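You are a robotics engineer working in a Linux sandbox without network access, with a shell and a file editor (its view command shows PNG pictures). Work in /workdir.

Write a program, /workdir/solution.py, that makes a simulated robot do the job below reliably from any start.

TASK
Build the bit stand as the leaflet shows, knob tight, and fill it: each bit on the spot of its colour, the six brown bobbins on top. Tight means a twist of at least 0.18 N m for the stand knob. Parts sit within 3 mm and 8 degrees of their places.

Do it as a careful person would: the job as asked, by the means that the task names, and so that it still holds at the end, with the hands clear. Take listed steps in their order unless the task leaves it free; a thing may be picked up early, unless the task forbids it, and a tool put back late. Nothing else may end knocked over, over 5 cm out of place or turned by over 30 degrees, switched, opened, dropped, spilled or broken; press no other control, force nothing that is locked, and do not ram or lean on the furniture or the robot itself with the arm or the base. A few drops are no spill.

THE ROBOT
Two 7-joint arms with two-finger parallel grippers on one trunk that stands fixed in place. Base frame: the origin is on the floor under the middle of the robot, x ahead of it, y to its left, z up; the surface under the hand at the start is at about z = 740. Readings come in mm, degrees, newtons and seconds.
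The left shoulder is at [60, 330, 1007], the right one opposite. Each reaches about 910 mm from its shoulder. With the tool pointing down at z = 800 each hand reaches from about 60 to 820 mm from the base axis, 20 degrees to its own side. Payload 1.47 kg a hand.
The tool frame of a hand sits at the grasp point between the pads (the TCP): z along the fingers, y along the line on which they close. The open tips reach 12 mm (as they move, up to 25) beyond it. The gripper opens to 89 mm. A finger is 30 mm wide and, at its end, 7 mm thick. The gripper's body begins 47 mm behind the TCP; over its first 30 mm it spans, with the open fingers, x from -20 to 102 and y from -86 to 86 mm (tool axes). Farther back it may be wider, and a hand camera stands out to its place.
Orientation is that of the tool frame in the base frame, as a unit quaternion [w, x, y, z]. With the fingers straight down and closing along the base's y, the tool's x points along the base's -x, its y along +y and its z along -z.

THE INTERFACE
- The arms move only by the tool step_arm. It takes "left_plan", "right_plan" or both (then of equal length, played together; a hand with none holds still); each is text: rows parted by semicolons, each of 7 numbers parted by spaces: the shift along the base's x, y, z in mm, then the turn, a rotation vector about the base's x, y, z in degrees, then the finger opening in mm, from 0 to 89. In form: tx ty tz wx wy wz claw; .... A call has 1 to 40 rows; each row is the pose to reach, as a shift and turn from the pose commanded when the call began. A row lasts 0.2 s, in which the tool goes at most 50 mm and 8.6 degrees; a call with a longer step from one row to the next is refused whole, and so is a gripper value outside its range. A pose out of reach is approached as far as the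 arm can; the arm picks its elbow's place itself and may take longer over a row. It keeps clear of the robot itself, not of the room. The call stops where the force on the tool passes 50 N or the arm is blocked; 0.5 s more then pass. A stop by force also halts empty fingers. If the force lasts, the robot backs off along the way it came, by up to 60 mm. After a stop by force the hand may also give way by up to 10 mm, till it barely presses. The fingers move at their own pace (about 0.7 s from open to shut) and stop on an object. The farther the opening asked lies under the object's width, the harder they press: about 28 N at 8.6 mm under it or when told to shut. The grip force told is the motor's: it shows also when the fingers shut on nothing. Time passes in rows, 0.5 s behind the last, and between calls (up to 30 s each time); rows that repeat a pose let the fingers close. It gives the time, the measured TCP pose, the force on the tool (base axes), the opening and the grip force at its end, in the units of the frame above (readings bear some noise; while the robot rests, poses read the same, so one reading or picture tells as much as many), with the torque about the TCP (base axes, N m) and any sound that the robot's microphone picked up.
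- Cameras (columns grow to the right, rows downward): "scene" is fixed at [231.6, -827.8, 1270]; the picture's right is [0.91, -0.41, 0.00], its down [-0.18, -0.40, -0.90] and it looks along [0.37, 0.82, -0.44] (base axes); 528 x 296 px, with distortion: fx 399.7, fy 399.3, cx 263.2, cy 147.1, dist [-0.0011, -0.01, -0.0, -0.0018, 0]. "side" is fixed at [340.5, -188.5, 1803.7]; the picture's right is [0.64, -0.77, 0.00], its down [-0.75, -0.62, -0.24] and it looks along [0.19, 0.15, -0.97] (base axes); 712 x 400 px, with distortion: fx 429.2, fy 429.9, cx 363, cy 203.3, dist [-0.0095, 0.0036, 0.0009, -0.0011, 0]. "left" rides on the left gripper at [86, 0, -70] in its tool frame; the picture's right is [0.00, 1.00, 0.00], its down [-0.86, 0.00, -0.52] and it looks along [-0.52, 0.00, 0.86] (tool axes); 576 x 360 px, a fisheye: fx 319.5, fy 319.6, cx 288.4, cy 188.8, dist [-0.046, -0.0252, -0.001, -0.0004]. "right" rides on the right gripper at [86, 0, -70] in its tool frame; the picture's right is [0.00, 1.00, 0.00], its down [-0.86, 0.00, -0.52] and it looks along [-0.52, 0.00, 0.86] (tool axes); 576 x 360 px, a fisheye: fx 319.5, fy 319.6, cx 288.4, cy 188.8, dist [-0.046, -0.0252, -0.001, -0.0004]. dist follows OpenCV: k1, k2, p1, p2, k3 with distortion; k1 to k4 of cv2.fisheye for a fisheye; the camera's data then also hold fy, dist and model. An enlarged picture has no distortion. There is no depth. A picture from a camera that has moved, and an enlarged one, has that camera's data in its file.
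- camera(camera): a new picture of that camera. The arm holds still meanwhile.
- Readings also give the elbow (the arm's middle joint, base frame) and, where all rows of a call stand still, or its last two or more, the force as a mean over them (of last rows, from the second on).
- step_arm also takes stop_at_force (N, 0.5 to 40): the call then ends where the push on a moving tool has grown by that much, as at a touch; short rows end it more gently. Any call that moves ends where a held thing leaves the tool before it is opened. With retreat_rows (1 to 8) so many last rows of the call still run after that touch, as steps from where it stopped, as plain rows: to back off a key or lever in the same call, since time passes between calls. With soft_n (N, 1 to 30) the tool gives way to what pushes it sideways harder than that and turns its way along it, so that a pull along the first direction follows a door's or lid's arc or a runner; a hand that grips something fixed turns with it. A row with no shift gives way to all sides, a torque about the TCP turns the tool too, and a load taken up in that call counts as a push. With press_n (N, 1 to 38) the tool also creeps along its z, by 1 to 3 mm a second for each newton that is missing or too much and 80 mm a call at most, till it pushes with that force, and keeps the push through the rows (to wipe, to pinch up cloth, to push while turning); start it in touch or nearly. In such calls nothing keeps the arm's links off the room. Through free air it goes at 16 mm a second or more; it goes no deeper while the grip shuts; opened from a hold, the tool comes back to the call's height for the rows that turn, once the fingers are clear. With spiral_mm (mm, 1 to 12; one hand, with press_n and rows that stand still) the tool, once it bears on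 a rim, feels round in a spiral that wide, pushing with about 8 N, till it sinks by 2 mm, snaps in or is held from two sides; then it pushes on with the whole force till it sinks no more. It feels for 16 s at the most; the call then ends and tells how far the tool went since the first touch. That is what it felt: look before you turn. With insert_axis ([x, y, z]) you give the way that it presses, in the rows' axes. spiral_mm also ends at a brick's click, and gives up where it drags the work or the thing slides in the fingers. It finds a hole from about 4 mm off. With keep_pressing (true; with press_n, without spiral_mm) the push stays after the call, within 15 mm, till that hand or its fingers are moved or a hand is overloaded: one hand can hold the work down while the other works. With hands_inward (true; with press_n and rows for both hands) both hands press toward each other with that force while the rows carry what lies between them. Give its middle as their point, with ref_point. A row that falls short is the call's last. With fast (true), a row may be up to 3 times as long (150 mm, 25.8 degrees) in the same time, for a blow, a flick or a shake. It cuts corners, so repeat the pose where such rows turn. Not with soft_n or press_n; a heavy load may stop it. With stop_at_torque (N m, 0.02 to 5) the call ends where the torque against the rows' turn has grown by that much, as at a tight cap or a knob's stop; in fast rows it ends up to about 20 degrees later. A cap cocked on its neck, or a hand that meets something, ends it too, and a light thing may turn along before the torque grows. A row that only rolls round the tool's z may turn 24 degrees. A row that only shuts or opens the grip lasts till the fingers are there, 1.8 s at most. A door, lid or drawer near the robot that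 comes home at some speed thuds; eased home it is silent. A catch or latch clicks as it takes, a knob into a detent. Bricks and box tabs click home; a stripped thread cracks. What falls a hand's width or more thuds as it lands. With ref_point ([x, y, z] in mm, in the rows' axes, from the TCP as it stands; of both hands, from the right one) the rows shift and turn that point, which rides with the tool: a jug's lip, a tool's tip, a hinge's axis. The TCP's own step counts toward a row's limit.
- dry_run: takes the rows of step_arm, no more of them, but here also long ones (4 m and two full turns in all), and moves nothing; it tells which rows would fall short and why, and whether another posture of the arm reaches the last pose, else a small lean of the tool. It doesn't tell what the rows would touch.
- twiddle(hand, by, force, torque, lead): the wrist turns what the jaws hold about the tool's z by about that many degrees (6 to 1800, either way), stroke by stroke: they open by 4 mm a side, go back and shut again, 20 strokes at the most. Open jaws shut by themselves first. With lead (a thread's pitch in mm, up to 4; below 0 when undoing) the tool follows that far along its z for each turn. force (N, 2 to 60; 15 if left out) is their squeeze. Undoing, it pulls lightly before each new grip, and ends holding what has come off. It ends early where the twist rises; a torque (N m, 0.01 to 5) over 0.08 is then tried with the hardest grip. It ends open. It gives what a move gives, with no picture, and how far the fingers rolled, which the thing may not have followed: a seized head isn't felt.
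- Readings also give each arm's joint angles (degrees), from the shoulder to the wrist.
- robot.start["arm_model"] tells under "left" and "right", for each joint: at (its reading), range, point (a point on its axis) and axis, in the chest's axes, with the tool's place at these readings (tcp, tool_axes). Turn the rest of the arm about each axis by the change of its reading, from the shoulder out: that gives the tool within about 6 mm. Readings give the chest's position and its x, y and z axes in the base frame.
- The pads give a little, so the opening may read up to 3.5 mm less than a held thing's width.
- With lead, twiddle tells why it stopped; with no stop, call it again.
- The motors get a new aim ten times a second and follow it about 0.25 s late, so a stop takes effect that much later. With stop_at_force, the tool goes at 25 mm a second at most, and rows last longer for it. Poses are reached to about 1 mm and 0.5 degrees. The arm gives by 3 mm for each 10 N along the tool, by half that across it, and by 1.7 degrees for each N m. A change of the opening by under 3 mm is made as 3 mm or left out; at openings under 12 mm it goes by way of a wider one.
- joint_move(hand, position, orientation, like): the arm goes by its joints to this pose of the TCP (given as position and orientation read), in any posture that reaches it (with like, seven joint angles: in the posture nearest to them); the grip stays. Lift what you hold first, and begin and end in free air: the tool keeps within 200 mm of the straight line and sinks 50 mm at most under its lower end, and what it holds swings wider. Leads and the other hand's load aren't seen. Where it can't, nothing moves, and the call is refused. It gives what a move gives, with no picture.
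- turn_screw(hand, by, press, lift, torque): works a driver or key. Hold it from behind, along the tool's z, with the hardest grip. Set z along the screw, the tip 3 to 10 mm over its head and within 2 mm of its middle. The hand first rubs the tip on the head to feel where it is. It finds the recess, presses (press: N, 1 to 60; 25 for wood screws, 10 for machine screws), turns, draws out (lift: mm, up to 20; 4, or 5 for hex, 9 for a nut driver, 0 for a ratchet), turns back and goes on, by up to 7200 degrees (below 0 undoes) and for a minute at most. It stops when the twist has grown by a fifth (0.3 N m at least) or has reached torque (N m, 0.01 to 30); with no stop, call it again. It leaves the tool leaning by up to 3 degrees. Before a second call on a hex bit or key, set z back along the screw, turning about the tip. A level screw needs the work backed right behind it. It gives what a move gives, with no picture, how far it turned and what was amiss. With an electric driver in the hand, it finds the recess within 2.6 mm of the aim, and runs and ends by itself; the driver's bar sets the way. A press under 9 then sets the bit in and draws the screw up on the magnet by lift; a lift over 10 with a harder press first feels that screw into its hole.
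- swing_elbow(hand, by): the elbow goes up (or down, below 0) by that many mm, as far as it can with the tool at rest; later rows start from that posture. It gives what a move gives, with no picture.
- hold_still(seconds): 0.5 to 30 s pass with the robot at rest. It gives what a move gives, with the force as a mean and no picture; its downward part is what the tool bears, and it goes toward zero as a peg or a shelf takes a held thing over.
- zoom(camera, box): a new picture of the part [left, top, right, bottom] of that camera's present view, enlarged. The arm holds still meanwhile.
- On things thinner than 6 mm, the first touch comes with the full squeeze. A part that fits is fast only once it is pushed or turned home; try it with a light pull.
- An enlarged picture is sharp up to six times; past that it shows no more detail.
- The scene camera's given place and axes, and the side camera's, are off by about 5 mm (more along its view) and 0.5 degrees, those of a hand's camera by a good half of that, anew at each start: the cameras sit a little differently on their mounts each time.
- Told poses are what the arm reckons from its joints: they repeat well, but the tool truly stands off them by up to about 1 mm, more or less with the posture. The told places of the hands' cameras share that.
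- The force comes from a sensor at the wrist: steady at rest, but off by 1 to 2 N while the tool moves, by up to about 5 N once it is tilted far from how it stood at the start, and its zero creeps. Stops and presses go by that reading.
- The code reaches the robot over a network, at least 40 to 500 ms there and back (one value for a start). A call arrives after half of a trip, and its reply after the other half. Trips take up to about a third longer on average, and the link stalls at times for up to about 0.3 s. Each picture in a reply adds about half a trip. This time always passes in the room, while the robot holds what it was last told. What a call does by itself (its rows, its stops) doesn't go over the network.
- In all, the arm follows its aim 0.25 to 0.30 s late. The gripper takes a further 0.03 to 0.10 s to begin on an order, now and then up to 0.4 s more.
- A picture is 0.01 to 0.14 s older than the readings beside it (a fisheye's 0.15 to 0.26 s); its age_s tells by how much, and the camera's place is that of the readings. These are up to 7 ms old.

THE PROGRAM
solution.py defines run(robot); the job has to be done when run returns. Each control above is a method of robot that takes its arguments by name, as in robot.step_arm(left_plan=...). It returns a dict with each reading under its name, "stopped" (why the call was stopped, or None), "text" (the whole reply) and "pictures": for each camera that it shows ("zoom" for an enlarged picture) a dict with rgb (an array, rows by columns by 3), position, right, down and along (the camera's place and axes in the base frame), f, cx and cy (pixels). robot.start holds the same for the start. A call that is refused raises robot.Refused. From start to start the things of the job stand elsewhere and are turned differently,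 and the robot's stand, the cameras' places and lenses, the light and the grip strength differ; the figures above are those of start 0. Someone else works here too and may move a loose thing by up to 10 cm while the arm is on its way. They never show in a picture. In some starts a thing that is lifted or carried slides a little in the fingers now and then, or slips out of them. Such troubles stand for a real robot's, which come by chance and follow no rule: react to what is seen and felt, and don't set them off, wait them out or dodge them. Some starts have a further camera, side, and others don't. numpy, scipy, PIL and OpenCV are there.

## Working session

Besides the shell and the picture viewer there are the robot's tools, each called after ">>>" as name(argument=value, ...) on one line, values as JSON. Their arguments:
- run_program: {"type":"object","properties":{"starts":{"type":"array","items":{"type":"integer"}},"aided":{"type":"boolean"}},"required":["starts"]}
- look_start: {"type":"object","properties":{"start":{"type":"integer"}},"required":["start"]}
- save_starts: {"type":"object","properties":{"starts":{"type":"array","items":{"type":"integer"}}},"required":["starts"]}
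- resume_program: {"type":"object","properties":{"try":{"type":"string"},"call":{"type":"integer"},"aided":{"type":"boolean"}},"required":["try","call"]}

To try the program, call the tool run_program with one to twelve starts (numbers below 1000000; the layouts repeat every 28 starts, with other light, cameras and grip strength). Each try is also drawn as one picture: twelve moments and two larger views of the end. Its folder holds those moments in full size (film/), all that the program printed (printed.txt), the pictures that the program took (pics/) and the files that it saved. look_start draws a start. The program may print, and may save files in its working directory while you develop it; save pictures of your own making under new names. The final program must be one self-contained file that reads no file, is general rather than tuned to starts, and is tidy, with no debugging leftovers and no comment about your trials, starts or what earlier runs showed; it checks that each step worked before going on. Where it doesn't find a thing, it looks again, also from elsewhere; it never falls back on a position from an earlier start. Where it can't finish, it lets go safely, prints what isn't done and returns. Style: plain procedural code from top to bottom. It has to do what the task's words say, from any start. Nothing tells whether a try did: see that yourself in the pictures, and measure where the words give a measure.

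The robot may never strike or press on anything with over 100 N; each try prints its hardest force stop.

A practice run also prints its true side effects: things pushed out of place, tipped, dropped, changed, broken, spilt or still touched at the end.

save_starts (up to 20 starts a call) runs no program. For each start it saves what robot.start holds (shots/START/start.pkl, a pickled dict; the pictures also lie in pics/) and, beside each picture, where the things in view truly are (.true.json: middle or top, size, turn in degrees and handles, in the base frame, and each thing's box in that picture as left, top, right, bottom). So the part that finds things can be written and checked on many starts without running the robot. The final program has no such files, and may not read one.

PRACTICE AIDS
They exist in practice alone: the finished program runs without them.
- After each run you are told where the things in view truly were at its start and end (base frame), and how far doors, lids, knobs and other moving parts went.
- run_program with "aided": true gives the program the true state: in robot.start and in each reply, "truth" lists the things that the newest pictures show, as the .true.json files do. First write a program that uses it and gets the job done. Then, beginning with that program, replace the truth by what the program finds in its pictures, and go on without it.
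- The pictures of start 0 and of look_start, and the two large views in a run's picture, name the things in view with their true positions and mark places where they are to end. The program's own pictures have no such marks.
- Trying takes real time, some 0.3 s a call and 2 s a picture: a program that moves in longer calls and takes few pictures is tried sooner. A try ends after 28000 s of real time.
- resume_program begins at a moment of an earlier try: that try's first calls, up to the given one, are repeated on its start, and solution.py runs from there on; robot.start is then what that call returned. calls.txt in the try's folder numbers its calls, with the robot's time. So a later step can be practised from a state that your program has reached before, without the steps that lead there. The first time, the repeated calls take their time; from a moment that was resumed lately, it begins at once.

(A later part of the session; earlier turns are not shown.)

View /workdir/tmp/m.png

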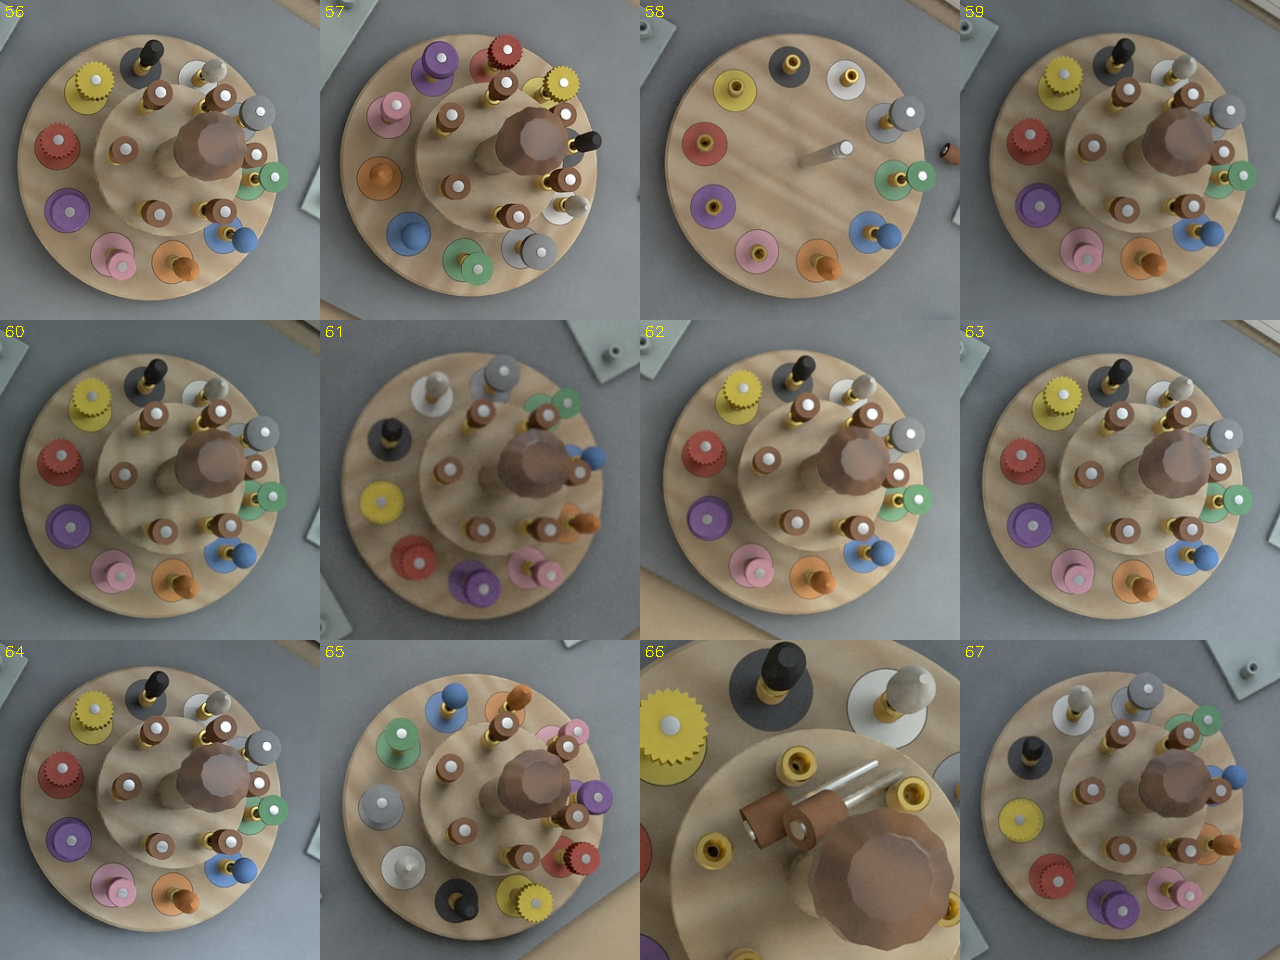

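>>> run_program(starts=[69,73,75,76,78,79,80,81,84,85,86,94])

```text
start 69: the program ran to its end; ended at 2578 s after 1238 calls; force stops 0; side effects: none; picture: runs/033_start69/film.png
truly, at the start (base frame, mm): bit stand base middle [670.0, 10.0, 809.0], turned -90.0 degrees; barrel stone middle [596.0, 198.0, 757.0], turned 178.0 degrees; bullet stone middle [732.0, 140.0, 755.0], turned -31.0 degrees; ball stone middle [740.0, 294.0, 754.0], turned 139.0 degrees; cup stone middle [691.0, 208.0, 758.0], turned -56.0 degrees; saucer stone middle [778.0, 201.0, 760.0], turned -91.0 degrees; felt cone middle [660.0, 307.0, 760.0], turned -59.0 degrees; rubber point middle [785.0, 66.0, 755.0], turned 93.0 degrees; bristle wheel middle [739.0, 233.0, 756.0], turned -80.0 degrees; flap wheel middle [686.0, 363.0, 758.0], turned 164.0 degrees; buffing wheel middle [766.0, 160.0, 760.0], turned -154.0 degrees; turned spacer middle [610.0, -260.0, 764.0], turned -90.0 degrees; upper tier middle [504.0, -174.0, 777.0], turned 121.0 degrees; sanding bobbin middle [673.0, -113.0, 755.0], turned 71.0 degrees; sanding bobbin middle [800.0, -152.0, 755.0], turned 112.0 degrees; sanding bobbin middle [766.0, -325.0, 755.0], turned -133.0 degrees
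truly, at the end (base frame, mm): bit stand base middle [671.0, 7.0, 809.0], turned -92.0 degrees; barrel stone middle [605.0, 8.0, 792.0], turned -75.0 degrees; bullet stone middle [617.0, -30.0, 794.0], turned 58.0 degrees; ball stone middle [649.0, -55.0, 792.0], turned 61.0 degrees; cup stone middle [690.0, -56.0, 791.0], turned 114.0 degrees; saucer stone middle [723.0, -33.0, 791.0], turned 114.0 degrees; felt cone middle [737.0, 5.0, 794.0], turned 29.0 degrees; rubber point middle [726.0, 44.0, 793.0], turned 65.0 degrees; bristle wheel middle [693.0, 69.0, 790.0], turned 9.0 degrees; flap wheel middle [653.0, 71.0, 791.0], turned 29.0 degrees; buffing wheel middle [620.0, 48.0, 791.0], turned 61.0 degrees; turned spacer middle [671.0, 7.0, 785.0], turned -74.0 degrees; upper tier middle [671.0, 7.0, 829.0], turned -152.0 degrees; sanding bobbin middle [652.0, -23.0, 833.0], turned 132.0 degrees; sanding bobbin middle [687.0, -23.0, 833.0], turned -141.0 degrees; sanding bobbin middle [688.0, 36.0, 833.0], turned 33.0 degrees
knob: the left hand did not get where it was sent
brown bobbin: no hand can reach the place of the brown bobbin
brown bobbin: no hand can reach the place of the brown bobbin
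brown bobbin: no hand can reach the place of the brown bobbin
brown bobbin: the part slipped out of the fingers
brown bobbin: no hand can reach the place of the brown bobbin
brown bobbin: no hand can reach the place of the brown bobbin
brown bobbin: no hand can reach the place of the brown bobbin
brown bobbin: no hand can reach the place of the brown bobbin
brown bobbin: no hand can reach the place of the brown bobbin
brown bobbin: no hand can reach the place of the brown bobbin
brown bobbin: no hand can reach the place of the brown bobbin
brown bobbin: no hand can reach the place of the brown bobbin
brown bobbin: no hand can reach the place of the brown bobbin
brown bobbin: no hand can reach the place of the brown bobbin
brown bobbin: no hand can reach the place of the brown bobbin
brown bobbin: no hand can reach the place of the brown bobbin
brown bobbin: no hand can reach the place of the brown bobbin
brown bobbin: no hand can reach the place of the brown bobbin
brown bobbin: no hand can reach the place of the brown bobbin
not done: brown bobbin

start 73: the program ran to its end; ended at 2115 s after 1064 calls; force stops 0; side effects: none; picture: runs/033_start73/film.png
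truly, at the start (base frame, mm): bit stand base middle [620.0, -40.0, 809.0], turned -90.0 degrees; barrel stone middle [747.0, -14.0, 757.0], turned 29.0 degrees; bullet stone middle [556.0, 104.0, 755.0], turned -58.0 degrees; ball stone middle [580.0, 229.0, 757.0], turned 155.0 degrees; cup stone middle [638.0, 142.0, 758.0], turned -162.0 degrees; saucer stone middle [756.0, 160.0, 760.0], turned -162.0 degrees; felt cone middle [683.0, 185.0, 756.0], turned 60.0 degrees; rubber point middle [747.0, 73.0, 755.0], turned -33.0 degrees; bristle wheel middle [662.0, 296.0, 763.0], turned -15.0 degrees; flap wheel middle [746.0, 248.0, 758.0], turned -40.0 degrees; buffing wheel middle [689.0, 82.0, 760.0], turned 110.0 degrees; turned spacer middle [478.0, -232.0, 764.0], turned 40.0 degrees; upper tier middle [451.0, -59.0, 776.0], turned 21.0 degrees; sanding bobbin middle [730.0, 106.0, 755.0], turned 168.0 degrees; sanding bobbin middle [635.0, -151.0, 755.0], turned -39.0 degrees; sanding bobbin middle [683.0, -445.0, 746.0], turned -89.0 degrees
truly, at the end (base frame, mm): bit stand base middle [621.0, -41.0, 809.0], turned -90.0 degrees; barrel stone middle [555.0, -40.0, 791.0], turned 105.0 degrees; bullet stone middle [567.0, -79.0, 794.0], turned 85.0 degrees; ball stone middle [600.0, -104.0, 792.0], turned 58.0 degrees; cup stone middle [641.0, -103.0, 791.0], turned 106.0 degrees; saucer stone middle [674.0, -79.0, 790.0], turned 114.0 degrees; felt cone middle [687.0, -41.0, 794.0], turned -6.0 degrees; rubber point middle [675.0, -2.0, 793.0], turned 57.0 degrees; bristle wheel middle [641.0, 22.0, 791.0], turned -8.0 degrees; flap wheel middle [601.0, 22.0, 791.0], turned 109.0 degrees; buffing wheel middle [568.0, -2.0, 790.0], turned 68.0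 degrees; turned spacer middle [621.0, -40.0, 785.0], turned -66.0 degrees; upper tier middle [620.0, -40.0, 829.0], turned -152.0 degrees; sanding bobbin middle [587.0, -39.0, 833.0], turned 80.0 degrees; sanding bobbin middle [605.0, -10.0, 833.0], turned 67.0 degrees; sanding bobbin middle [639.0, -12.0, 833.0], turned -178.0 degrees

start 75: the program ran to its end; ended at 2352 s after 1237 calls; force stops 0; side effects: none; picture: runs/033_start75/film.png
truly, at the start (base frame, mm): bit stand base middle [620.0, 60.0, 809.0], turned -90.0 degrees; barrel stone middle [689.0, 276.0, 757.0], turned -55.0 degrees; bullet stone middle [617.0, 275.0, 759.0], turned 51.0 degrees; ball stone middle [740.0, 343.0, 754.0], turned 48.0 degrees; cup stone middle [763.0, 46.0, 754.0], turned -130.0 degrees; saucer stone middle [729.0, 226.0, 760.0], turned -92.0 degrees; felt cone middle [702.0, 413.0, 756.0], turned -105.0 degrees; rubber point middle [730.0, 266.0, 755.0], turned -38.0 degrees; bristle wheel middle [567.0, 379.0, 759.0], turned 173.0 degrees; flap wheel middle [650.0, 432.0, 758.0], turned -59.0 degrees; buffing wheel middle [752.0, -13.0, 760.0], turned 129.0 degrees; turned spacer middle [449.0, -136.0, 759.0], turned -143.0 degrees; upper tier middle [555.0, -110.0, 778.0], turned -90.0 degrees; sanding bobbin middle [759.0, -121.0, 755.0], turned 86.0 degrees; sanding bobbin middle [746.0, 169.0, 755.0], turned 130.0 degrees; sanding bobbin middle [656.0, -294.0, 755.0], turned -95.0 degrees
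truly, at the end (base frame, mm): bit stand base middle [621.0, 59.0, 809.0], turned -91.0 degrees; barrel stone middle [556.0, 59.0, 791.0], turned 109.0 degrees; bullet stone middle [568.0, 21.0, 794.0], turned 62.0 degrees; ball stone middle [600.0, -4.0, 792.0], turned 139.0 degrees; cup stone middle [641.0, -4.0, 791.0], turned 69.0 degrees; saucer stone middle [675.0, 20.0, 790.0], turned 141.0 degrees; felt cone middle [688.0, 57.0, 794.0], turned -49.0 degrees; rubber point middle [675.0, 96.0, 794.0], turned 49.0 degrees; bristle wheel middle [643.0, 121.0, 790.0], turned 39.0 degrees; flap wheel middle [602.0, 122.0, 791.0], turned 113.0 degrees; buffing wheel middle [569.0, 98.0, 790.0], turned 69.0 degrees; turned spacer middle [622.0, 59.0, 785.0], turned -66.0 degrees; upper tier middle [622.0, 59.0, 829.0], turned -96.0 degrees; sanding bobbin middle [587.0, 63.0, 833.0], turned 74.0 degrees; sanding bobbin middle [656.0, 56.0, 833.0], turned -51.0 degrees; sanding bobbin middle [641.0, 87.0, 833.0], turned -68.0 degrees
purple bit: the part slipped out of the fingers

start 76: the program ran to its end; ended at 2428 s after 1125 calls; force stops 0; side effects: none; picture: runs/033_start76/film.png
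truly, at the start (base frame, mm): bit stand base middle [620.0, -40.0, 809.0], turned -90.0 degrees; barrel stone middle [718.0, 87.0, 757.0], turned 35.0 degrees; bullet stone middle [726.0, 169.0, 755.0], turned -123.0 degrees; ball stone middle [687.0, 297.0, 754.0], turned 148.0 degrees; cup stone middle [740.0, -134.0, 754.0], turned -88.0 degrees; saucer stone middle [586.0, 107.0, 764.0], turned 89.0 degrees; felt cone middle [697.0, 340.0, 756.0], turned 50.0 degrees; rubber point middle [741.0, 9.0, 755.0], turned -47.0 degrees; bristle wheel middle [625.0, 328.0, 759.0], turned -30.0 degrees; flap wheel middle [728.0, 266.0, 758.0], turned -97.0 degrees; buffing wheel middle [702.0, 134.0, 760.0], turned -159.0 degrees; turned spacer middle [545.0, -297.0, 764.0], turned -138.0 degrees; upper tier middle [458.0, -116.0, 777.0], turned 0.0 degrees; sanding bobbin middle [623.0, -155.0, 755.0], turned 167.0 degrees; sanding bobbin middle [760.0, -181.0, 755.0], turned 120.0 degrees; sanding bobbin middle [738.0, -286.0, 755.0], turned -103.0 degrees
truly, at the end (base frame, mm): bit stand base middle [622.0, -41.0, 809.0], turned -90.0 degrees; barrel stone middle [556.0, -41.0, 791.0], turned 101.0 degrees; bullet stone middle [568.0, -80.0, 794.0], turned 68.0 degrees; ball stone middle [601.0, -103.0, 792.0], turned 74.0 degrees; cup stone middle [642.0, -103.0, 791.0], turned 138.0 degrees; saucer stone middle [675.0, -80.0, 790.0], turned 145.0 degrees; felt cone middle [688.0, -41.0, 794.0], turned 33.0 degrees; rubber point middle [675.0, -2.0, 793.0], turned 65.0 degrees; bristle wheel middle [642.0, 22.0, 790.0], turned 63.0 degrees; flap wheel middle [601.0, 22.0, 791.0], turned 83.0 degrees; buffing wheel middle [569.0, -2.0, 790.0], turned 68.0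 degrees; turned spacer middle [622.0, -40.0, 785.0], turned -66.0 degrees; upper tier middle [622.0, -41.0, 829.0], turned -150.0 degrees; sanding bobbin middle [656.0, -41.0, 833.0], turned -154.0 degrees; sanding bobbin middle [639.0, -70.0, 833.0], turned -148.0 degrees; sanding bobbin middle [605.0, -11.0, 833.0], turned 150.0 degrees
brown bobbin: the part slipped out of the fingers
brown bobbin: the part slipped out of the fingers

start 78: the program ran to its end; ended at 2671 s after 1300 calls; force stops 0; side effects: none; picture: runs/033_start78/film.png
truly, at the start (base frame, mm): bit stand base middle [620.0, -40.0, 809.0], turned -90.0 degrees; barrel stone middle [615.0, 170.0, 761.0], turned 1.0 degrees; bullet stone middle [646.0, 172.0, 759.0], turned -99.0 degrees; ball stone middle [628.0, 294.0, 756.0], turned -155.0 degrees; cup stone middle [609.0, -232.0, 754.0], turned 16.0 degrees; saucer stone middle [744.0, 138.0, 760.0], turned -70.0 degrees; felt cone middle [693.0, 299.0, 756.0], turned 61.0 degrees; rubber point middle [752.0, -87.0, 755.0], turned 90.0 degrees; bristle wheel middle [722.0, 191.0, 759.0], turned 93.0 degrees; flap wheel middle [711.0, 223.0, 758.0], turned 60.0 degrees; buffing wheel middle [689.0, 105.0, 760.0], turned 160.0 degrees; turned spacer middle [560.0, -310.0, 764.0], turned -90.0 degrees; upper tier middle [472.0, -209.0, 778.0], turned 80.0 degrees; sanding bobbin middle [739.0, -28.0, 755.0], turned -128.0 degrees; sanding bobbin middle [767.0, 25.0, 755.0], turned -96.0 degrees; sanding bobbin middle [678.0, -270.0, 759.0], turned 179.0 degrees
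truly, at the end (base frame, mm): bit stand base middle [624.0, -42.0, 809.0], turned -90.0 degrees; barrel stone middle [557.0, -42.0, 791.0], turned 97.0 degrees; bullet stone middle [570.0, -80.0, 794.0], turned 72.0 degrees; ball stone middle [604.0, -105.0, 792.0], turned 104.0 degrees; cup stone middle [644.0, -105.0, 791.0], turned -87.0 degrees; saucer stone middle [676.0, -81.0, 790.0], turned 143.0 degrees; felt cone middle [690.0, -42.0, 794.0], turned -13.0 degrees; rubber point middle [677.0, -3.0, 793.0], turned 60.0 degrees; bristle wheel middle [643.0, 21.0, 791.0], turned -54.0 degrees; flap wheel middle [603.0, 22.0, 791.0], turned 108.0 degrees; buffing wheel middle [570.0, -3.0, 790.0], turned 77.0 degrees; turned spacer middle [624.0, -42.0, 785.0], turned -96.0 degrees; upper tier middle [624.0, -42.0, 829.0], turned 29.0 degrees; sanding bobbin middle [640.0, -72.0, 833.0], turned -152.0 degrees; sanding bobbin middle [607.0, -12.0, 833.0], turned 25.0 degrees; sanding bobbin middle [606.0, -71.0, 833.0], turned 100.0 degrees
blue bit: the blue part has turned in the fingers
pink bit: the right hand met something on its way
the right hand did not get where it was sent

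start 79: the program ran to its end; ended at 2695 s after 1232 calls; force stops 0; side effects: none; picture: runs/033_start79/film.png
truly, at the start (base frame, mm): bit stand base middle [613.0, 66.0, 809.0], turned -179.0 degrees; barrel stone middle [633.0, 243.0, 761.0], turned 133.0 degrees; bullet stone middle [807.0, 232.0, 755.0], turned -158.0 degrees; ball stone middle [723.0, 397.0, 754.0], turned 122.0 degrees; cup stone middle [696.0, 188.0, 758.0], turned 80.0 degrees; saucer stone middle [800.0, 24.0, 760.0], turned 88.0 degrees; felt cone middle [625.0, 411.0, 756.0], turned -175.0 degrees; rubber point middle [730.0, 227.0, 755.0], turned 94.0 degrees; bristle wheel middle [681.0, 418.0, 759.0], turned 85.0 degrees; flap wheel middle [697.0, 318.0, 774.0], turned 63.0 degrees; buffing wheel middle [795.0, 171.0, 760.0], turned -73.0 degrees; turned spacer middle [610.0, -210.0, 764.0], turned -90.0 degrees; upper tier middle [579.0, -122.0, 778.0], turned 150.0 degrees; sanding bobbin middle [652.0, -65.0, 755.0], turned -1.0 degrees; sanding bobbin middle [805.0, -135.0, 755.0], turned -21.0 degrees; sanding bobbin middle [749.0, -201.0, 755.0], turned 74.0 degrees
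truly, at the end (base frame, mm): bit stand base middle [614.0, 65.0, 809.0], turned -178.0 degrees; barrel stone middle [610.0, 131.0, 792.0], turned -51.0 degrees; bullet stone middle [573.0, 117.0, 794.0], turned 85.0 degrees; ball stone middle [549.0, 83.0, 792.0], turned 31.0 degrees; cup stone middle [552.0, 43.0, 791.0], turned 100.0 degrees; saucer stone middle [577.0, 11.0, 790.0], turned 61.0 degrees; felt cone middle [616.0, -1.0, 794.0], turned 124.0 degrees; rubber point middle [654.0, 14.0, 793.0], turned 135.0 degrees; bristle wheel middle [677.0, 47.0, 790.0], turned -14.0 degrees; flap wheel middle [676.0, 88.0, 791.0], turned 39.0 degrees; buffing wheel middle [649.0, 121.0, 791.0], turned -17.0 degrees; turned spacer middle [614.0, 66.0, 785.0], turned -156.0 degrees; upper tier middle [614.0, 66.0, 829.0], turned 7.0 degrees; sanding bobbin middle [583.0, 79.0, 833.0], turned 32.0 degrees; sanding bobbin middle [610.0, 99.0, 833.0], turned 59.0 degrees; sanding bobbin middle [641.0, 87.0, 833.0], turned -30.0 degrees
pink bit: the pink part is not where it was
white bit: the white part has turned in the fingers

start 80: the program ran to its end; ended at 2160 s after 1126 calls; force stops 0; side effects: none; picture: runs/033_start80/film.png
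truly, at the start (base frame, mm): bit stand base middle [620.0, -40.0, 809.0], turned -90.0 degrees; barrel stone middle [747.0, 116.0, 757.0], turned 147.0 degrees; bullet stone middle [735.0, -67.0, 755.0], turned 22.0 degrees; ball stone middle [647.0, 307.0, 754.0], turned 70.0 degrees; cup stone middle [654.0, 102.0, 757.0], turned -111.0 degrees; saucer stone middle [739.0, 176.0, 760.0], turned 42.0 degrees; felt cone middle [685.0, 236.0, 756.0], turned -92.0 degrees; rubber point middle [690.0, 165.0, 755.0], turned -173.0 degrees; bristle wheel middle [690.0, 200.0, 759.0], turned -90.0 degrees; flap wheel middle [627.0, 207.0, 762.0], turned 44.0 degrees; buffing wheel middle [563.0, 161.0, 760.0], turned -28.0 degrees; turned spacer middle [451.0, -266.0, 759.0], turned -140.0 degrees; upper tier middle [555.0, -210.0, 778.0], turned -90.0 degrees; sanding bobbin middle [741.0, -188.0, 755.0], turned 140.0 degrees; sanding bobbin middle [753.0, -222.0, 755.0], turned 159.0 degrees; sanding bobbin middle [765.0, -362.0, 755.0], turned -103.0 degrees
truly, at the end (base frame, mm): bit stand base middle [622.0, -41.0, 809.0], turned -90.0 degrees; barrel stone middle [556.0, -41.0, 791.0], turned 75.0 degrees; bullet stone middle [569.0, -80.0, 794.0], turned 63.0 degrees; ball stone middle [601.0, -105.0, 792.0], turned 44.0 degrees; cup stone middle [642.0, -104.0, 791.0], turned 85.0 degrees; saucer stone middle [675.0, -80.0, 790.0], turned 142.0 degrees; felt cone middle [687.0, -40.0, 794.0], turned -1.0 degrees; rubber point middle [675.0, -2.0, 793.0], turned 34.0 degrees; bristle wheel middle [642.0, 23.0, 791.0], turned 62.0 degrees; flap wheel middle [602.0, 22.0, 791.0], turned 103.0 degrees; buffing wheel middle [569.0, -2.0, 790.0], turned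 93.0 degrees; turned spacer middle [621.0, -41.0, 785.0], turned -120.0 degrees; upper tier middle [621.0, -41.0, 829.0], turned -149.0 degrees; sanding bobbin middle [639.0, -11.0, 833.0], turned -56.0 degrees; sanding bobbin middle [605.0, -71.0, 833.0], turned 101.0 degrees; sanding bobbin middle [655.0, -41.0, 833.0], turned -165.0 degrees
pink bit: the pink part is not where it was

start 81: the program ran to its end; ended at 2302 s after 1194 calls; force stops 0; side effects: none; picture: runs/033_start81/film.png
truly, at the start (base frame, mm): bit stand base middle [604.0, -42.0, 809.0], turned -13.0 degrees; barrel stone middle [728.0, 145.0, 757.0], turned -143.0 degrees; bullet stone middle [760.0, -2.0, 755.0], turned -111.0 degrees; ball stone middle [603.0, 230.0, 758.0], turned 70.0 degrees; cup stone middle [633.0, 163.0, 758.0], turned 37.0 degrees; saucer stone middle [756.0, -105.0, 760.0], turned -17.0 degrees; felt cone middle [717.0, 282.0, 756.0], turned 10.0 degrees; rubber point middle [556.0, 167.0, 755.0], turned 145.0 degrees; bristle wheel middle [663.0, 337.0, 759.0], turned -89.0 degrees; flap wheel middle [567.0, 200.0, 762.0], turned 76.0 degrees; buffing wheel middle [758.0, 90.0, 760.0], turned 2.0 degrees; turned spacer middle [540.0, -307.0, 764.0], turned -149.0 degrees; upper tier middle [555.0, -210.0, 778.0], turned -90.0 degrees; sanding bobbin middle [672.0, -231.0, 759.0], turned 124.0 degrees; sanding bobbin middle [757.0, -184.0, 755.0], turned -141.0 degrees; sanding bobbin middle [637.0, -285.0, 755.0], turned 50.0 degrees
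truly, at the end (base frame, mm): bit stand base middle [606.0, -43.0, 809.0], turned -13.0 degrees; barrel stone middle [591.0, -107.0, 791.0], turned 71.0 degrees; bullet stone middle [632.0, -103.0, 794.0], turned -157.0 degrees; ball stone middle [663.0, -76.0, 792.0], turned 153.0 degrees; cup stone middle [671.0, -36.0, 791.0], turned -125.0 degrees; saucer stone middle [655.0, 1.0, 790.0], turned 55.0 degrees; felt cone middle [620.0, 22.0, 794.0], turned 122.0 degrees; rubber point middle [579.0, 18.0, 793.0], turned -48.0 degrees; bristle wheel middle [549.0, -9.0, 790.0], turned 100.0 degrees; flap wheel middle [540.0, -49.0, 791.0], turned 83.0 degrees; buffing wheel middle [557.0, -86.0, 790.0], turned 45.0 degrees; turned spacer middle [606.0, -43.0, 785.0], turned -40.0 degrees; upper tier middle [606.0, -42.0, 829.0], turned 48.0 degrees; sanding bobbin middle [580.0, -20.0, 833.0], turned 65.0 degrees; sanding bobbin middle [613.0, -9.0, 833.0], turned 19.0 degrees; sanding bobbin middle [599.0, -76.0, 833.0], turned 157.0 degrees
red bit: the red part is not where it was

start 84: the program ran to its end; ended at 2316 s after 1100 calls; force stops 0; side effects: none; picture: runs/033_start84/film.png
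truly, at the start (base frame, mm): bit stand base middle [615.0, -40.0, 809.0], turned -90.0 degrees; barrel stone middle [554.0, 76.0, 757.0], turned 167.0 degrees; bullet stone middle [590.0, 103.0, 759.0], turned -130.0 degrees; ball stone middle [751.0, 193.0, 754.0], turned -73.0 degrees; cup stone middle [734.0, -34.0, 755.0], turned -76.0 degrees; saucer stone middle [683.0, 159.0, 760.0], turned -172.0 degrees; felt cone middle [725.0, 283.0, 756.0], turned 85.0 degrees; rubber point middle [758.0, 103.0, 755.0], turned -151.0 degrees; bristle wheel middle [624.0, 259.0, 763.0], turned -147.0 degrees; flap wheel middle [578.0, 304.0, 758.0], turned 150.0 degrees; buffing wheel middle [720.0, 142.0, 760.0], turned 78.0 degrees; turned spacer middle [534.0, -290.0, 764.0], turned -26.0 degrees; upper tier middle [493.0, -209.0, 778.0], turned 89.0 degrees; sanding bobbin middle [621.0, 104.0, 759.0], turned 147.0 degrees; sanding bobbin middle [589.0, -175.0, 755.0], turned 33.0 degrees; sanding bobbin middle [686.0, -279.0, 755.0], turned 21.0 degrees
truly, at the end (base frame, mm): bit stand base middle [617.0, -41.0, 809.0], turned -90.0 degrees; barrel stone middle [550.0, -42.0, 791.0], turned 77.0 degrees; bullet stone middle [564.0, -80.0, 794.0], turned 30.0 degrees; ball stone middle [597.0, -104.0, 792.0], turned 57.0 degrees; cup stone middle [637.0, -103.0, 791.0], turned 122.0 degrees; saucer stone middle [670.0, -79.0, 790.0], turned 130.0 degrees; felt cone middle [682.0, -41.0, 794.0], turned -6.0 degrees; rubber point middle [670.0, -2.0, 793.0], turned 33.0 degrees; bristle wheel middle [637.0, 22.0, 791.0], turned 71.0 degrees; flap wheel middle [596.0, 21.0, 791.0], turned 82.0 degrees; buffing wheel middle [563.0, -3.0, 790.0], turned 96.0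 degrees; turned spacer middle [616.0, -41.0, 785.0], turned 97.0 degrees; upper tier middle [616.0, -41.0, 829.0], turned 91.0 degrees; sanding bobbin middle [582.0, -42.0, 833.0], turned 70.0 degrees; sanding bobbin middle [632.0, -11.0, 833.0], turned 58.0 degrees; sanding bobbin middle [599.0, -12.0, 833.0], turned 51.0 degrees

start 85: the program ran to its end; ended at 2097 s after 1100 calls; force stops 0; side effects: none; picture: runs/033_start85/film.png
truly, at the start (base frame, mm): bit stand base middle [576.0, -32.0, 809.0], turned -176.0 degrees; barrel stone middle [729.0, 25.0, 757.0], turned 14.0 degrees; bullet stone middle [693.0, -121.0, 755.0], turned 172.0 degrees; ball stone middle [584.0, 283.0, 757.0], turned 34.0 degrees; cup stone middle [722.0, 99.0, 754.0], turned 34.0 degrees; saucer stone middle [687.0, 177.0, 760.0], turned -98.0 degrees; felt cone middle [656.0, 284.0, 756.0], turned 3.0 degrees; rubber point middle [572.0, 140.0, 776.0], turned -89.0 degrees; bristle wheel middle [691.0, 222.0, 759.0], turned 107.0 degrees; flap wheel middle [694.0, 259.0, 758.0], turned -15.0 degrees; buffing wheel middle [736.0, -136.0, 760.0], turned 59.0 degrees; turned spacer middle [493.0, -306.0, 764.0], turned 130.0 degrees; upper tier middle [473.0, -208.0, 778.0], turned 164.0 degrees; sanding bobbin middle [581.0, -253.0, 755.0], turned 177.0 degrees; sanding bobbin middle [608.0, -217.0, 755.0], turned -55.0 degrees; sanding bobbin middle [725.0, -398.0, 755.0], turned -103.0 degrees
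truly, at the end (base frame, mm): bit stand base middle [578.0, -32.0, 809.0], turned -176.0 degrees; barrel stone middle [573.0, 34.0, 791.0], turned 62.0 degrees; bullet stone middle [536.0, 19.0, 794.0], turned 82.0 degrees; ball stone middle [514.0, -16.0, 792.0], turned 34.0 degrees; cup stone middle [517.0, -56.0, 791.0], turned 116.0 degrees; saucer stone middle [543.0, -88.0, 790.0], turned 90.0 degrees; felt cone middle [583.0, -98.0, 794.0], turned 161.0 degrees; rubber point middle [621.0, -81.0, 794.0], turned 80.0 degrees; bristle wheel middle [642.0, -48.0, 790.0], turned 131.0 degrees; flap wheel middle [638.0, -7.0, 791.0], turned -25.0 degrees; buffing wheel middle [612.0, 23.0, 791.0], turned 131.0 degrees; turned spacer middle [578.0, -32.0, 785.0], turned 60.0 degrees; upper tier middle [578.0, -32.0, 829.0], turned 124.0 degrees; sanding bobbin middle [581.0, -66.0, 833.0], turned 128.0 degrees; sanding bobbin middle [575.0, 2.0, 833.0], turned 56.0 degrees; sanding bobbin middle [547.0, -18.0, 833.0], turned 33.0 degrees
yellow bit: the left arm was stopped on its way: stopped (left hand): the held thing left the tool; the commanded pose is now the measured one

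start 86: the program ran to its end; ended at 2267 s after 1080 calls; force stops 0; side effects: none; picture: runs/033_start86/film.png
truly, at the start (base frame, mm): bit stand base middle [620.0, -40.0, 809.0], turned -90.0 degrees; barrel stone middle [689.0, 116.0, 757.0], turned 14.0 degrees; bullet stone middle [745.0, -25.0, 755.0], turned 89.0 degrees; ball stone middle [616.0, 270.0, 758.0], turned -169.0 degrees; cup stone middle [592.0, 95.0, 774.0], turned -90.0 degrees; saucer stone middle [744.0, 98.0, 760.0], turned -87.0 degrees; felt cone middle [750.0, 202.0, 756.0], turned -152.0 degrees; rubber point middle [557.0, 168.0, 755.0], turned -72.0 degrees; bristle wheel middle [710.0, 217.0, 759.0], turned -66.0 degrees; flap wheel middle [585.0, 305.0, 758.0], turned -174.0 degrees; buffing wheel middle [718.0, 149.0, 760.0], turned -88.0 degrees; turned spacer middle [491.0, -310.0, 764.0], turned -163.0 degrees; upper tier middle [520.0, -220.0, 778.0], turned 107.0 degrees; sanding bobbin middle [684.0, -155.0, 755.0], turned -178.0 degrees; sanding bobbin middle [731.0, -163.0, 755.0], turned 168.0 degrees; sanding bobbin middle [741.0, -323.0, 755.0], turned -6.0 degrees
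truly, at the end (base frame, mm): bit stand base middle [622.0, -41.0, 809.0], turned -90.0 degrees; barrel stone middle [555.0, -41.0, 792.0], turned -173.0 degrees; bullet stone middle [569.0, -80.0, 794.0], turned 97.0 degrees; ball stone middle [601.0, -104.0, 792.0], turned 51.0 degrees; cup stone middle [642.0, -104.0, 791.0], turned -12.0 degrees; saucer stone middle [675.0, -80.0, 790.0], turned 147.0 degrees; felt cone middle [688.0, -41.0, 794.0], turned 2.0 degrees; rubber point middle [675.0, -3.0, 794.0], turned 61.0 degrees; bristle wheel middle [643.0, 22.0, 790.0], turned -23.0 degrees; flap wheel middle [602.0, 22.0, 791.0], turned 37.0 degrees; buffing wheel middle [569.0, -2.0, 791.0], turned 68.0 degrees; turned spacer middle [622.0, -41.0, 785.0], turned -90.0 degrees; upper tier middle [622.0, -41.0, 829.0], turned 90.0 degrees; sanding bobbin middle [605.0, -70.0, 833.0], turned 100.0 degrees; sanding bobbin middle [605.0, -11.0, 833.0], turned 26.0 degrees; sanding bobbin middle [588.0, -41.0, 833.0], turned 90.0 degrees
brown bobbin: the brown part is not where it was

start 94: the program ran to its end; ended at 2333 s after 1086 calls; force stops 0; side effects: none; picture: runs/033_start94/film.png
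truly, at the start (base frame, mm): bit stand base middle [620.0, -40.0, 809.0], turned -90.0 degrees; barrel stone middle [590.0, 167.0, 761.0], turned 69.0 degrees; bullet stone middle [742.0, 142.0, 755.0], turned -149.0 degrees; ball stone middle [704.0, 260.0, 754.0], turned -3.0 degrees; cup stone middle [768.0, 19.0, 753.0], turned -95.0 degrees; saucer stone middle [685.0, 145.0, 760.0], turned -83.0 degrees; felt cone middle [690.0, 212.0, 756.0], turned 127.0 degrees; rubber point middle [685.0, -154.0, 755.0], turned -50.0 degrees; bristle wheel middle [583.0, 232.0, 763.0], turned 143.0 degrees; flap wheel middle [735.0, 296.0, 758.0], turned 179.0 degrees; buffing wheel middle [663.0, 112.0, 760.0], turned 86.0 degrees; turned spacer middle [560.0, -310.0, 764.0], turned -90.0 degrees; upper tier middle [487.0, -214.0, 778.0], turned 152.0 degrees; sanding bobbin middle [696.0, -195.0, 759.0], turned 5.0 degrees; sanding bobbin middle [581.0, -237.0, 755.0], turned 80.0 degrees; sanding bobbin middle [703.0, -400.0, 755.0], turned 146.0 degrees
truly, at the end (base frame, mm): bit stand base middle [622.0, -41.0, 809.0], turned -90.0 degrees; barrel stone middle [556.0, -41.0, 792.0], turned 64.0 degrees; bullet stone middle [568.0, -80.0, 794.0], turned 64.0 degrees; ball stone middle [601.0, -104.0, 792.0], turned 67.0 degrees; cup stone middle [643.0, -105.0, 791.0], turned 145.0 degrees; saucer stone middle [676.0, -81.0, 791.0], turned 84.0 degrees; felt cone middle [688.0, -42.0, 794.0], turned -25.0 degrees; rubber point middle [675.0, -3.0, 793.0], turned -94.0 degrees; bristle wheel middle [642.0, 22.0, 791.0], turned -53.0 degrees; flap wheel middle [602.0, 22.0, 791.0], turned 76.0 degrees; buffing wheel middle [568.0, -2.0, 790.0], turned 95.0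 degrees; turned spacer middle [621.0, -42.0, 785.0], turned 34.0 degrees; upper tier middle [622.0, -41.0, 829.0], turned 149.0 degrees; sanding bobbin middle [588.0, -40.0, 833.0], turned 100.0 degrees; sanding bobbin middle [604.0, -71.0, 833.0], turned 127.0 degrees; sanding bobbin middle [639.0, -12.0, 833.0], turned -56.0 degrees
knob: the left hand did not get where it was sent
```

```bash
cd /workdir && python fin.py 33 | tail -14; cat fin.py; cat zz.py seq.py | head -60; ls runs/033_start69 | head; grep -n twiddle runs/033_start69/calls.txt runs/033_start94/calls.txt
```

```text
69 ['733:1545.1', '768:1685.5', '769:1697.4']
73 ['719:1398.6', '723:1460.9', '727:1497.0', '728:1508.9']
75 ['870:1632.8', '874:1694.6', '878:1731.0', '879:1742.3']
76 ['735:1579.8', '739:1644.6', '743:1691.2', '744:1703.3']
78 ['861:1713.7', '865:1777.9', '869:1815.7', '870:1827.6']
79 ['894:1914.4', '898:1978.0', '902:2016.4', '903:2028.1']
80 ['771:1450.8', '775:1513.6', '779:1559.1', '780:1570.5']
81 ['797:1489.2', '801:1550.7', '805:1596.2', '806:1607.8']
84 ['709:1474.1', '713:1537.0', '717:1574.5', '718:1586.2']
85 ['747:1410.0', '751:1472.4', '755:1509.1', '756:1520.3']
86 ['696:1436.1', '700:1499.5', '704:1537.7', '705:1549.6']
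94 ['708:1480.5', '712:1543.9', '716:1580.8', '717:1593.2']
"last review picture of each try of a run, cropped: fin.py 28"
import sys
from off import *
ims=[];labs=[]
for d in sorted(glob.glob(f'/workdir/runs/{sys.argv[1].zfill(3)}_start*'),key=lambda d:int(d.split('start')[-1])):
    fs=sorted(glob.glob(d+'/pics/*_zoom.png'),key=lambda f:int(f.split('/')[-1].split('_')[0]))
    im=cv2.imread(fs[-1]); h,w=im.shape[:2]; k=.2
    im=im[int(h*k):int(h*(1-k)),int(w*k):int(w*(1-k))]
    ims.append(np.clip((im/255.)**.7*255,0,255).astype(np.uint8)); labs.append(d.split('start')[-1])
    print(labs[-1],[l.split()[0]+':'+l.split()[1] for l in open(d+'/calls.txt') if 'twiddle' in l])
sheet(ims,320,labs)
"montage of raw zoom pictures by call number: zz.py 28_46 a-b [step]"
import sys,os
from off import *
tag=sys.argv[1]; d=rundir(tag)
zs=[int(l.split()[0]) for l in open(d+'/calls.txt') if l.split()[-1]=='zoom']
fs=sorted(glob.glob(d+'/pics/*_zoom.png'),key=lambda f:int(f.split('/')[-1].split('_')[0]))
sel=[]
for r in sys.argv[2:]:
    r,*st=r.split('/'); a,b=map(int,r.split('-')); sel+=[i for i,n in enumerate(zs) if a<=n<=b][::int(st[0]) if st else 1]
print(len(zs),len(fs),len(sel))
ims=[np.clip((cv2.imread(fs[i])/255.)**.7*255,0,255).astype(np.uint8) for i in sel]
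sheet(ims,int(os.environ.get('W',256)),[str(zs[i]) for i in sel])
"compact call sequence with camera places: seq.py 28_26 a-b"
import sys
from off import *
d=rundir(sys.argv[1]); a,b=map(int,sys.argv[2].split('-')); L=[l.split() for l in open(d+'/calls.txt')]; zs=[int(l[0]) for l in L if l[-1]=='zoom']
fs=sorted(glob.glob(d+'/pics/*_zoom.json'),key=lambda f:int(f.split('/')[-1].split('_')[0]))
prev=a-1
for n,f in zip(zs,fs):
    if a<=n<=b:
        j=json.load(open(f)); print(n,''.join(l[-1][0] for l in L[prev:n-1]).replace('h',''),int(j['f']),*np.round(j['position']).astype(int),end=' | '); prev=n
calls.txt
film
film.png
pics
printed.txt
solution.py
runs/033_start69/calls.txt:733:733 1545.1 s twiddle
runs/033_start69/calls.txt:768:768 1685.5 s twiddle
runs/033_start69/calls.txt:769:769 1697.4 s twiddle
runs/033_start94/calls.txt:708:708 1480.5 s twiddle
runs/033_start94/calls.txt:712:712 1543.9 s twiddle
runs/033_start94/calls.txt:716:716 1580.8 s twiddle
runs/033_start94/calls.txt:717:717 1593.2 s twiddle
```

View /workdir/tmp/m.png

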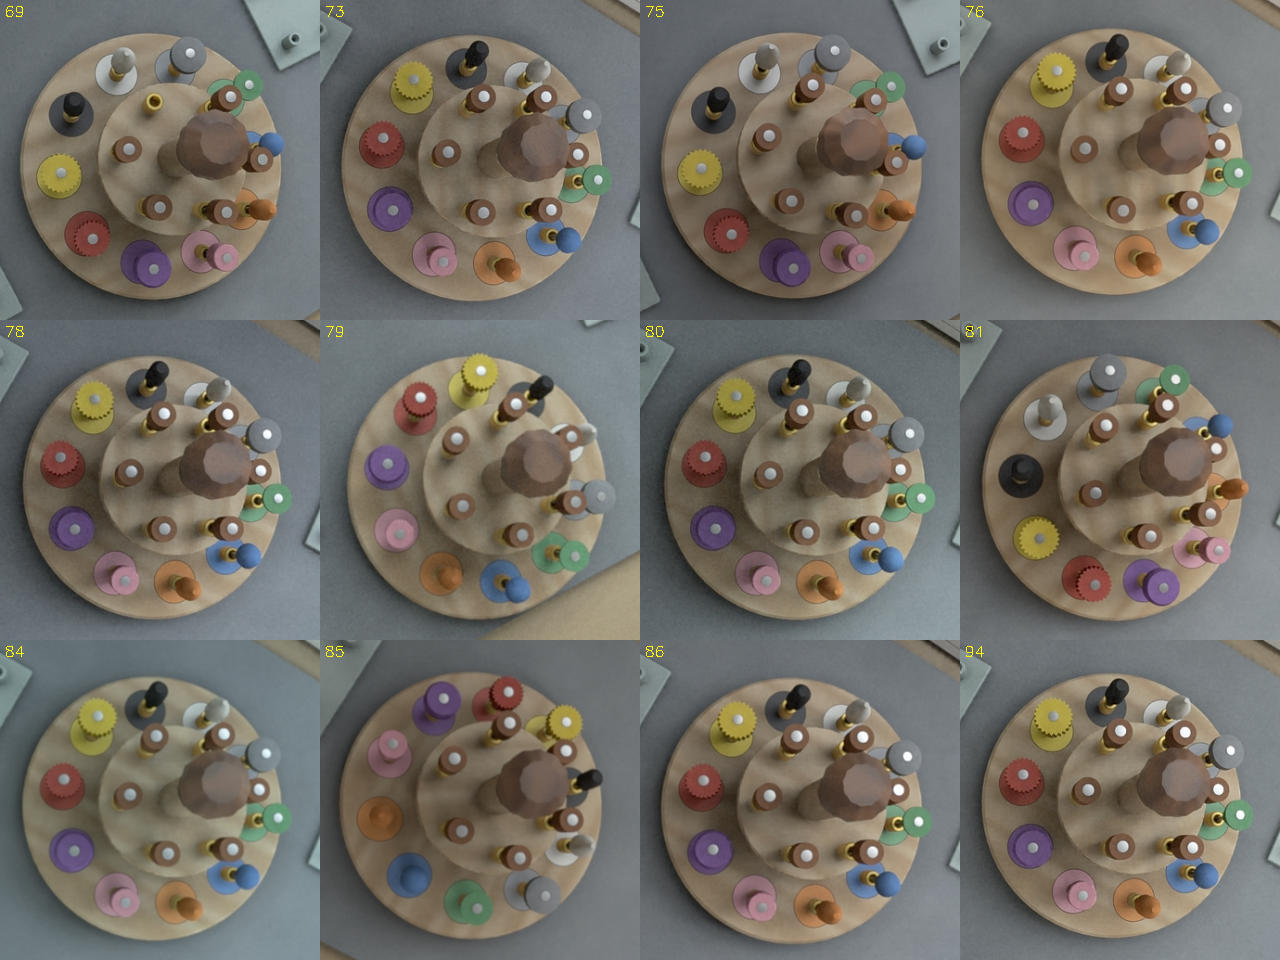

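```bash
cd /workdir && sed -n 718,775p runs/033_start69/calls.txt | awk '{printf "%s:%s:%s ",$1,$2,$4}'; echo; echo; sed -n 690,750p runs/033_start94/calls.txt | awk '{printf "%s:%s:%s ",$1,$2,$4}'; echo; echo;  sed -n 700,745p runs/033_start73/calls.txt | awk '{printf "%s:%s:%s ",$1,$2,$4}'; echo; python seq.py 33_69 715-790; echo; python seq.py 33_94 690-750; echo; grep -h "did not get where" runs/03[12]*/log.txt runs/028*/printed.txt | sort | uniq -c; ls -d runs/*_start13* runs/*_start41*
```

```text
718:1452.9:step_arm 719:1454.2:hold_still 720:1454.4:zoom 721:1455.7:step_arm 722:1457.0:hold_still 723:1457.2:zoom 724:1458.4:step_arm 725:1459.4:step_arm 726:1461.4:step_arm 727:1463.1:step_arm 728:1465.9:joint_move 729:1471.3:step_arm 730:1477.2:step_arm 731:1479.2:step_arm 732:1480.7:step_arm 733:1545.1:twiddle 734:1546.4:hold_still 735:1546.7:zoom 736:1547.9:step_arm 737:1548.8:step_arm 738:1550.9:step_arm 739:1552.8:step_arm 740:1554.8:step_arm 741:1557.7:joint_move 742:1561.2:joint_move 743:1562.5:hold_still 744:1562.7:zoom 745:1565.2:joint_move 746:1566.6:hold_still 747:1566.8:zoom 748:1570.6:joint_move 749:1571.9:hold_still 750:1572.1:zoom 751:1574.9:joint_move 752:1576.3:hold_still 753:1576.5:zoom 754:1578.8:step_arm 755:1582.7:joint_move 756:1585.4:step_arm 757:1586.7:hold_still 758:1587.0:zoom 759:1588.2:step_arm 760:1591.5:step_arm 761:1593.1:step_arm 762:1595.0:step_arm 763:1597.8:joint_move 764:1603.1:step_arm 765:1609.1:step_arm 766:1611.1:step_arm 767:1612.6:step_arm 768:1685.5:twiddle 769:1697.4:twiddle 770:1698.3:step_arm 771:1699.3:step_arm 772:1701.6:step_arm 773:1703.5:step_arm 774:1706.3:joint_move 775:1708.1:step_arm 

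690:1385.0:joint_move 691:1387.6:step_arm 692:1389.0:hold_still 693:1389.2:zoom 694:1390.5:step_arm 695:1391.9:hold_still 696:1392.2:zoom 697:1393.3:step_arm 698:1394.7:hold_still 699:1394.9:zoom 700:1396.1:step_arm 701:1398.1:step_arm 702:1400.0:step_arm 703:1402.6:joint_move 704:1408.0:step_arm 705:1414.0:step_arm 706:1416.0:step_arm 707:1417.6:step_arm 708:1480.5:twiddle 709:1481.9:hold_still 710:1482.2:zoom 711:1483.4:step_arm 712:1543.9:twiddle 713:1545.2:hold_still 714:1545.5:zoom 715:1546.7:step_arm 716:1580.8:twiddle 717:1593.2:twiddle 718:1594.4:step_arm 719:1595.4:step_arm 720:1597.4:step_arm 721:1599.4:step_arm 722:1601.1:step_arm 723:1603.9:joint_move 724:1606.1:joint_move 725:1607.5:hold_still 726:1607.8:zoom 727:1610.5:joint_move 728:1611.8:hold_still 729:1612.1:zoom 730:1616.3:joint_move 731:1617.6:hold_still 732:1617.9:zoom 733:1621.2:joint_move 734:1622.5:hold_still 735:1622.8:zoom 736:1625.9:joint_move 737:1627.3:hold_still 738:1627.5:zoom 739:1629.9:joint_move 740:1631.3:hold_still 741:1631.5:zoom 742:1634.9:step_arm 743:1637.3:joint_move 744:1639.7:joint_move 745:1647.2:step_arm 746:1648.5:hold_still 747:1648.8:zoom 748:1650.0:step_arm 749:1653.4:step_arm 750:1655.0:step_arm 

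700:1304.6:joint_move 701:1307.2:step_arm 702:1308.4:hold_still 703:1308.5:zoom 704:1309.8:step_arm 705:1311.0:hold_still 706:1311.1:zoom 707:1312.3:step_arm 708:1313.5:hold_still 709:1313.6:zoom 710:1314.6:step_arm 711:1315.5:step_arm 712:1317.3:step_arm 713:1319.1:step_arm 714:1321.6:joint_move 715:1326.9:step_arm 716:1332.7:step_arm 717:1334.6:step_arm 718:1336.1:step_arm 719:1398.6:twiddle 720:1399.8:hold_still 721:1399.9:zoom 722:1401.0:step_arm 723:1460.9:twiddle 724:1462.1:hold_still 725:1462.2:zoom 726:1463.2:step_arm 727:1497.0:twiddle 728:1508.9:twiddle 729:1509.7:step_arm 730:1510.6:step_arm 731:1512.0:step_arm 732:1513.9:step_arm 733:1516.6:joint_move 734:1517.6:step_arm 735:1518.8:hold_still 736:1518.9:zoom 737:1520.9:step_arm 738:1522.6:step_arm 739:1524.7:joint_move 740:1525.9:hold_still 741:1526.0:zoom 742:1528.5:joint_move 743:1529.7:hold_still 744:1529.9:zoom 745:1533.2:joint_move 
717 s 959 722 84 998 | 720 s 1011 748 16 998 | 723 s 819 748 42 991 | 735 ssssjsssst 860 602 -49 968 | 744 sssssjj 510 619 -32 1085 | 747 j 520 688 97 1085 | 750 j 678 618 -42 1085 | 753 j 672 679 77 1085 | 758 sjs 1085 671 93 1000 | 777 ssssjssssttssssjs 1028 701 -73 990 | 782 ssj 510 616 -44 1084 | 785 j 515 682 80 1084 | 790 sjj 1265 738 -392 1085 | 
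693 js 962 709 -39 999 | 696 s 1007 671 -102 998 | 699 s 820 692 -85 991 | 710 sssjsssst 878 551 -93 972 | 714 st 832 552 -94 967 | 726 sttsssssjj 515 629 -115 1085 | 729 j 520 558 21 1085 | 732 j 685 635 -126 1085 | 735 j 685 563 17 1085 | 738 j 1264 723 -309 1085 | 741 j 1264 705 -172 1085 | 747 sjjs 1186 709 -273 915 | 
      1 brown bobbin: the right hand did not get where it was sent
      2 knob: the left hand did not get where it was sent
      1 the right hand did not get where it was sent
runs/007_start13
runs/021_start13
runs/028_start41
```

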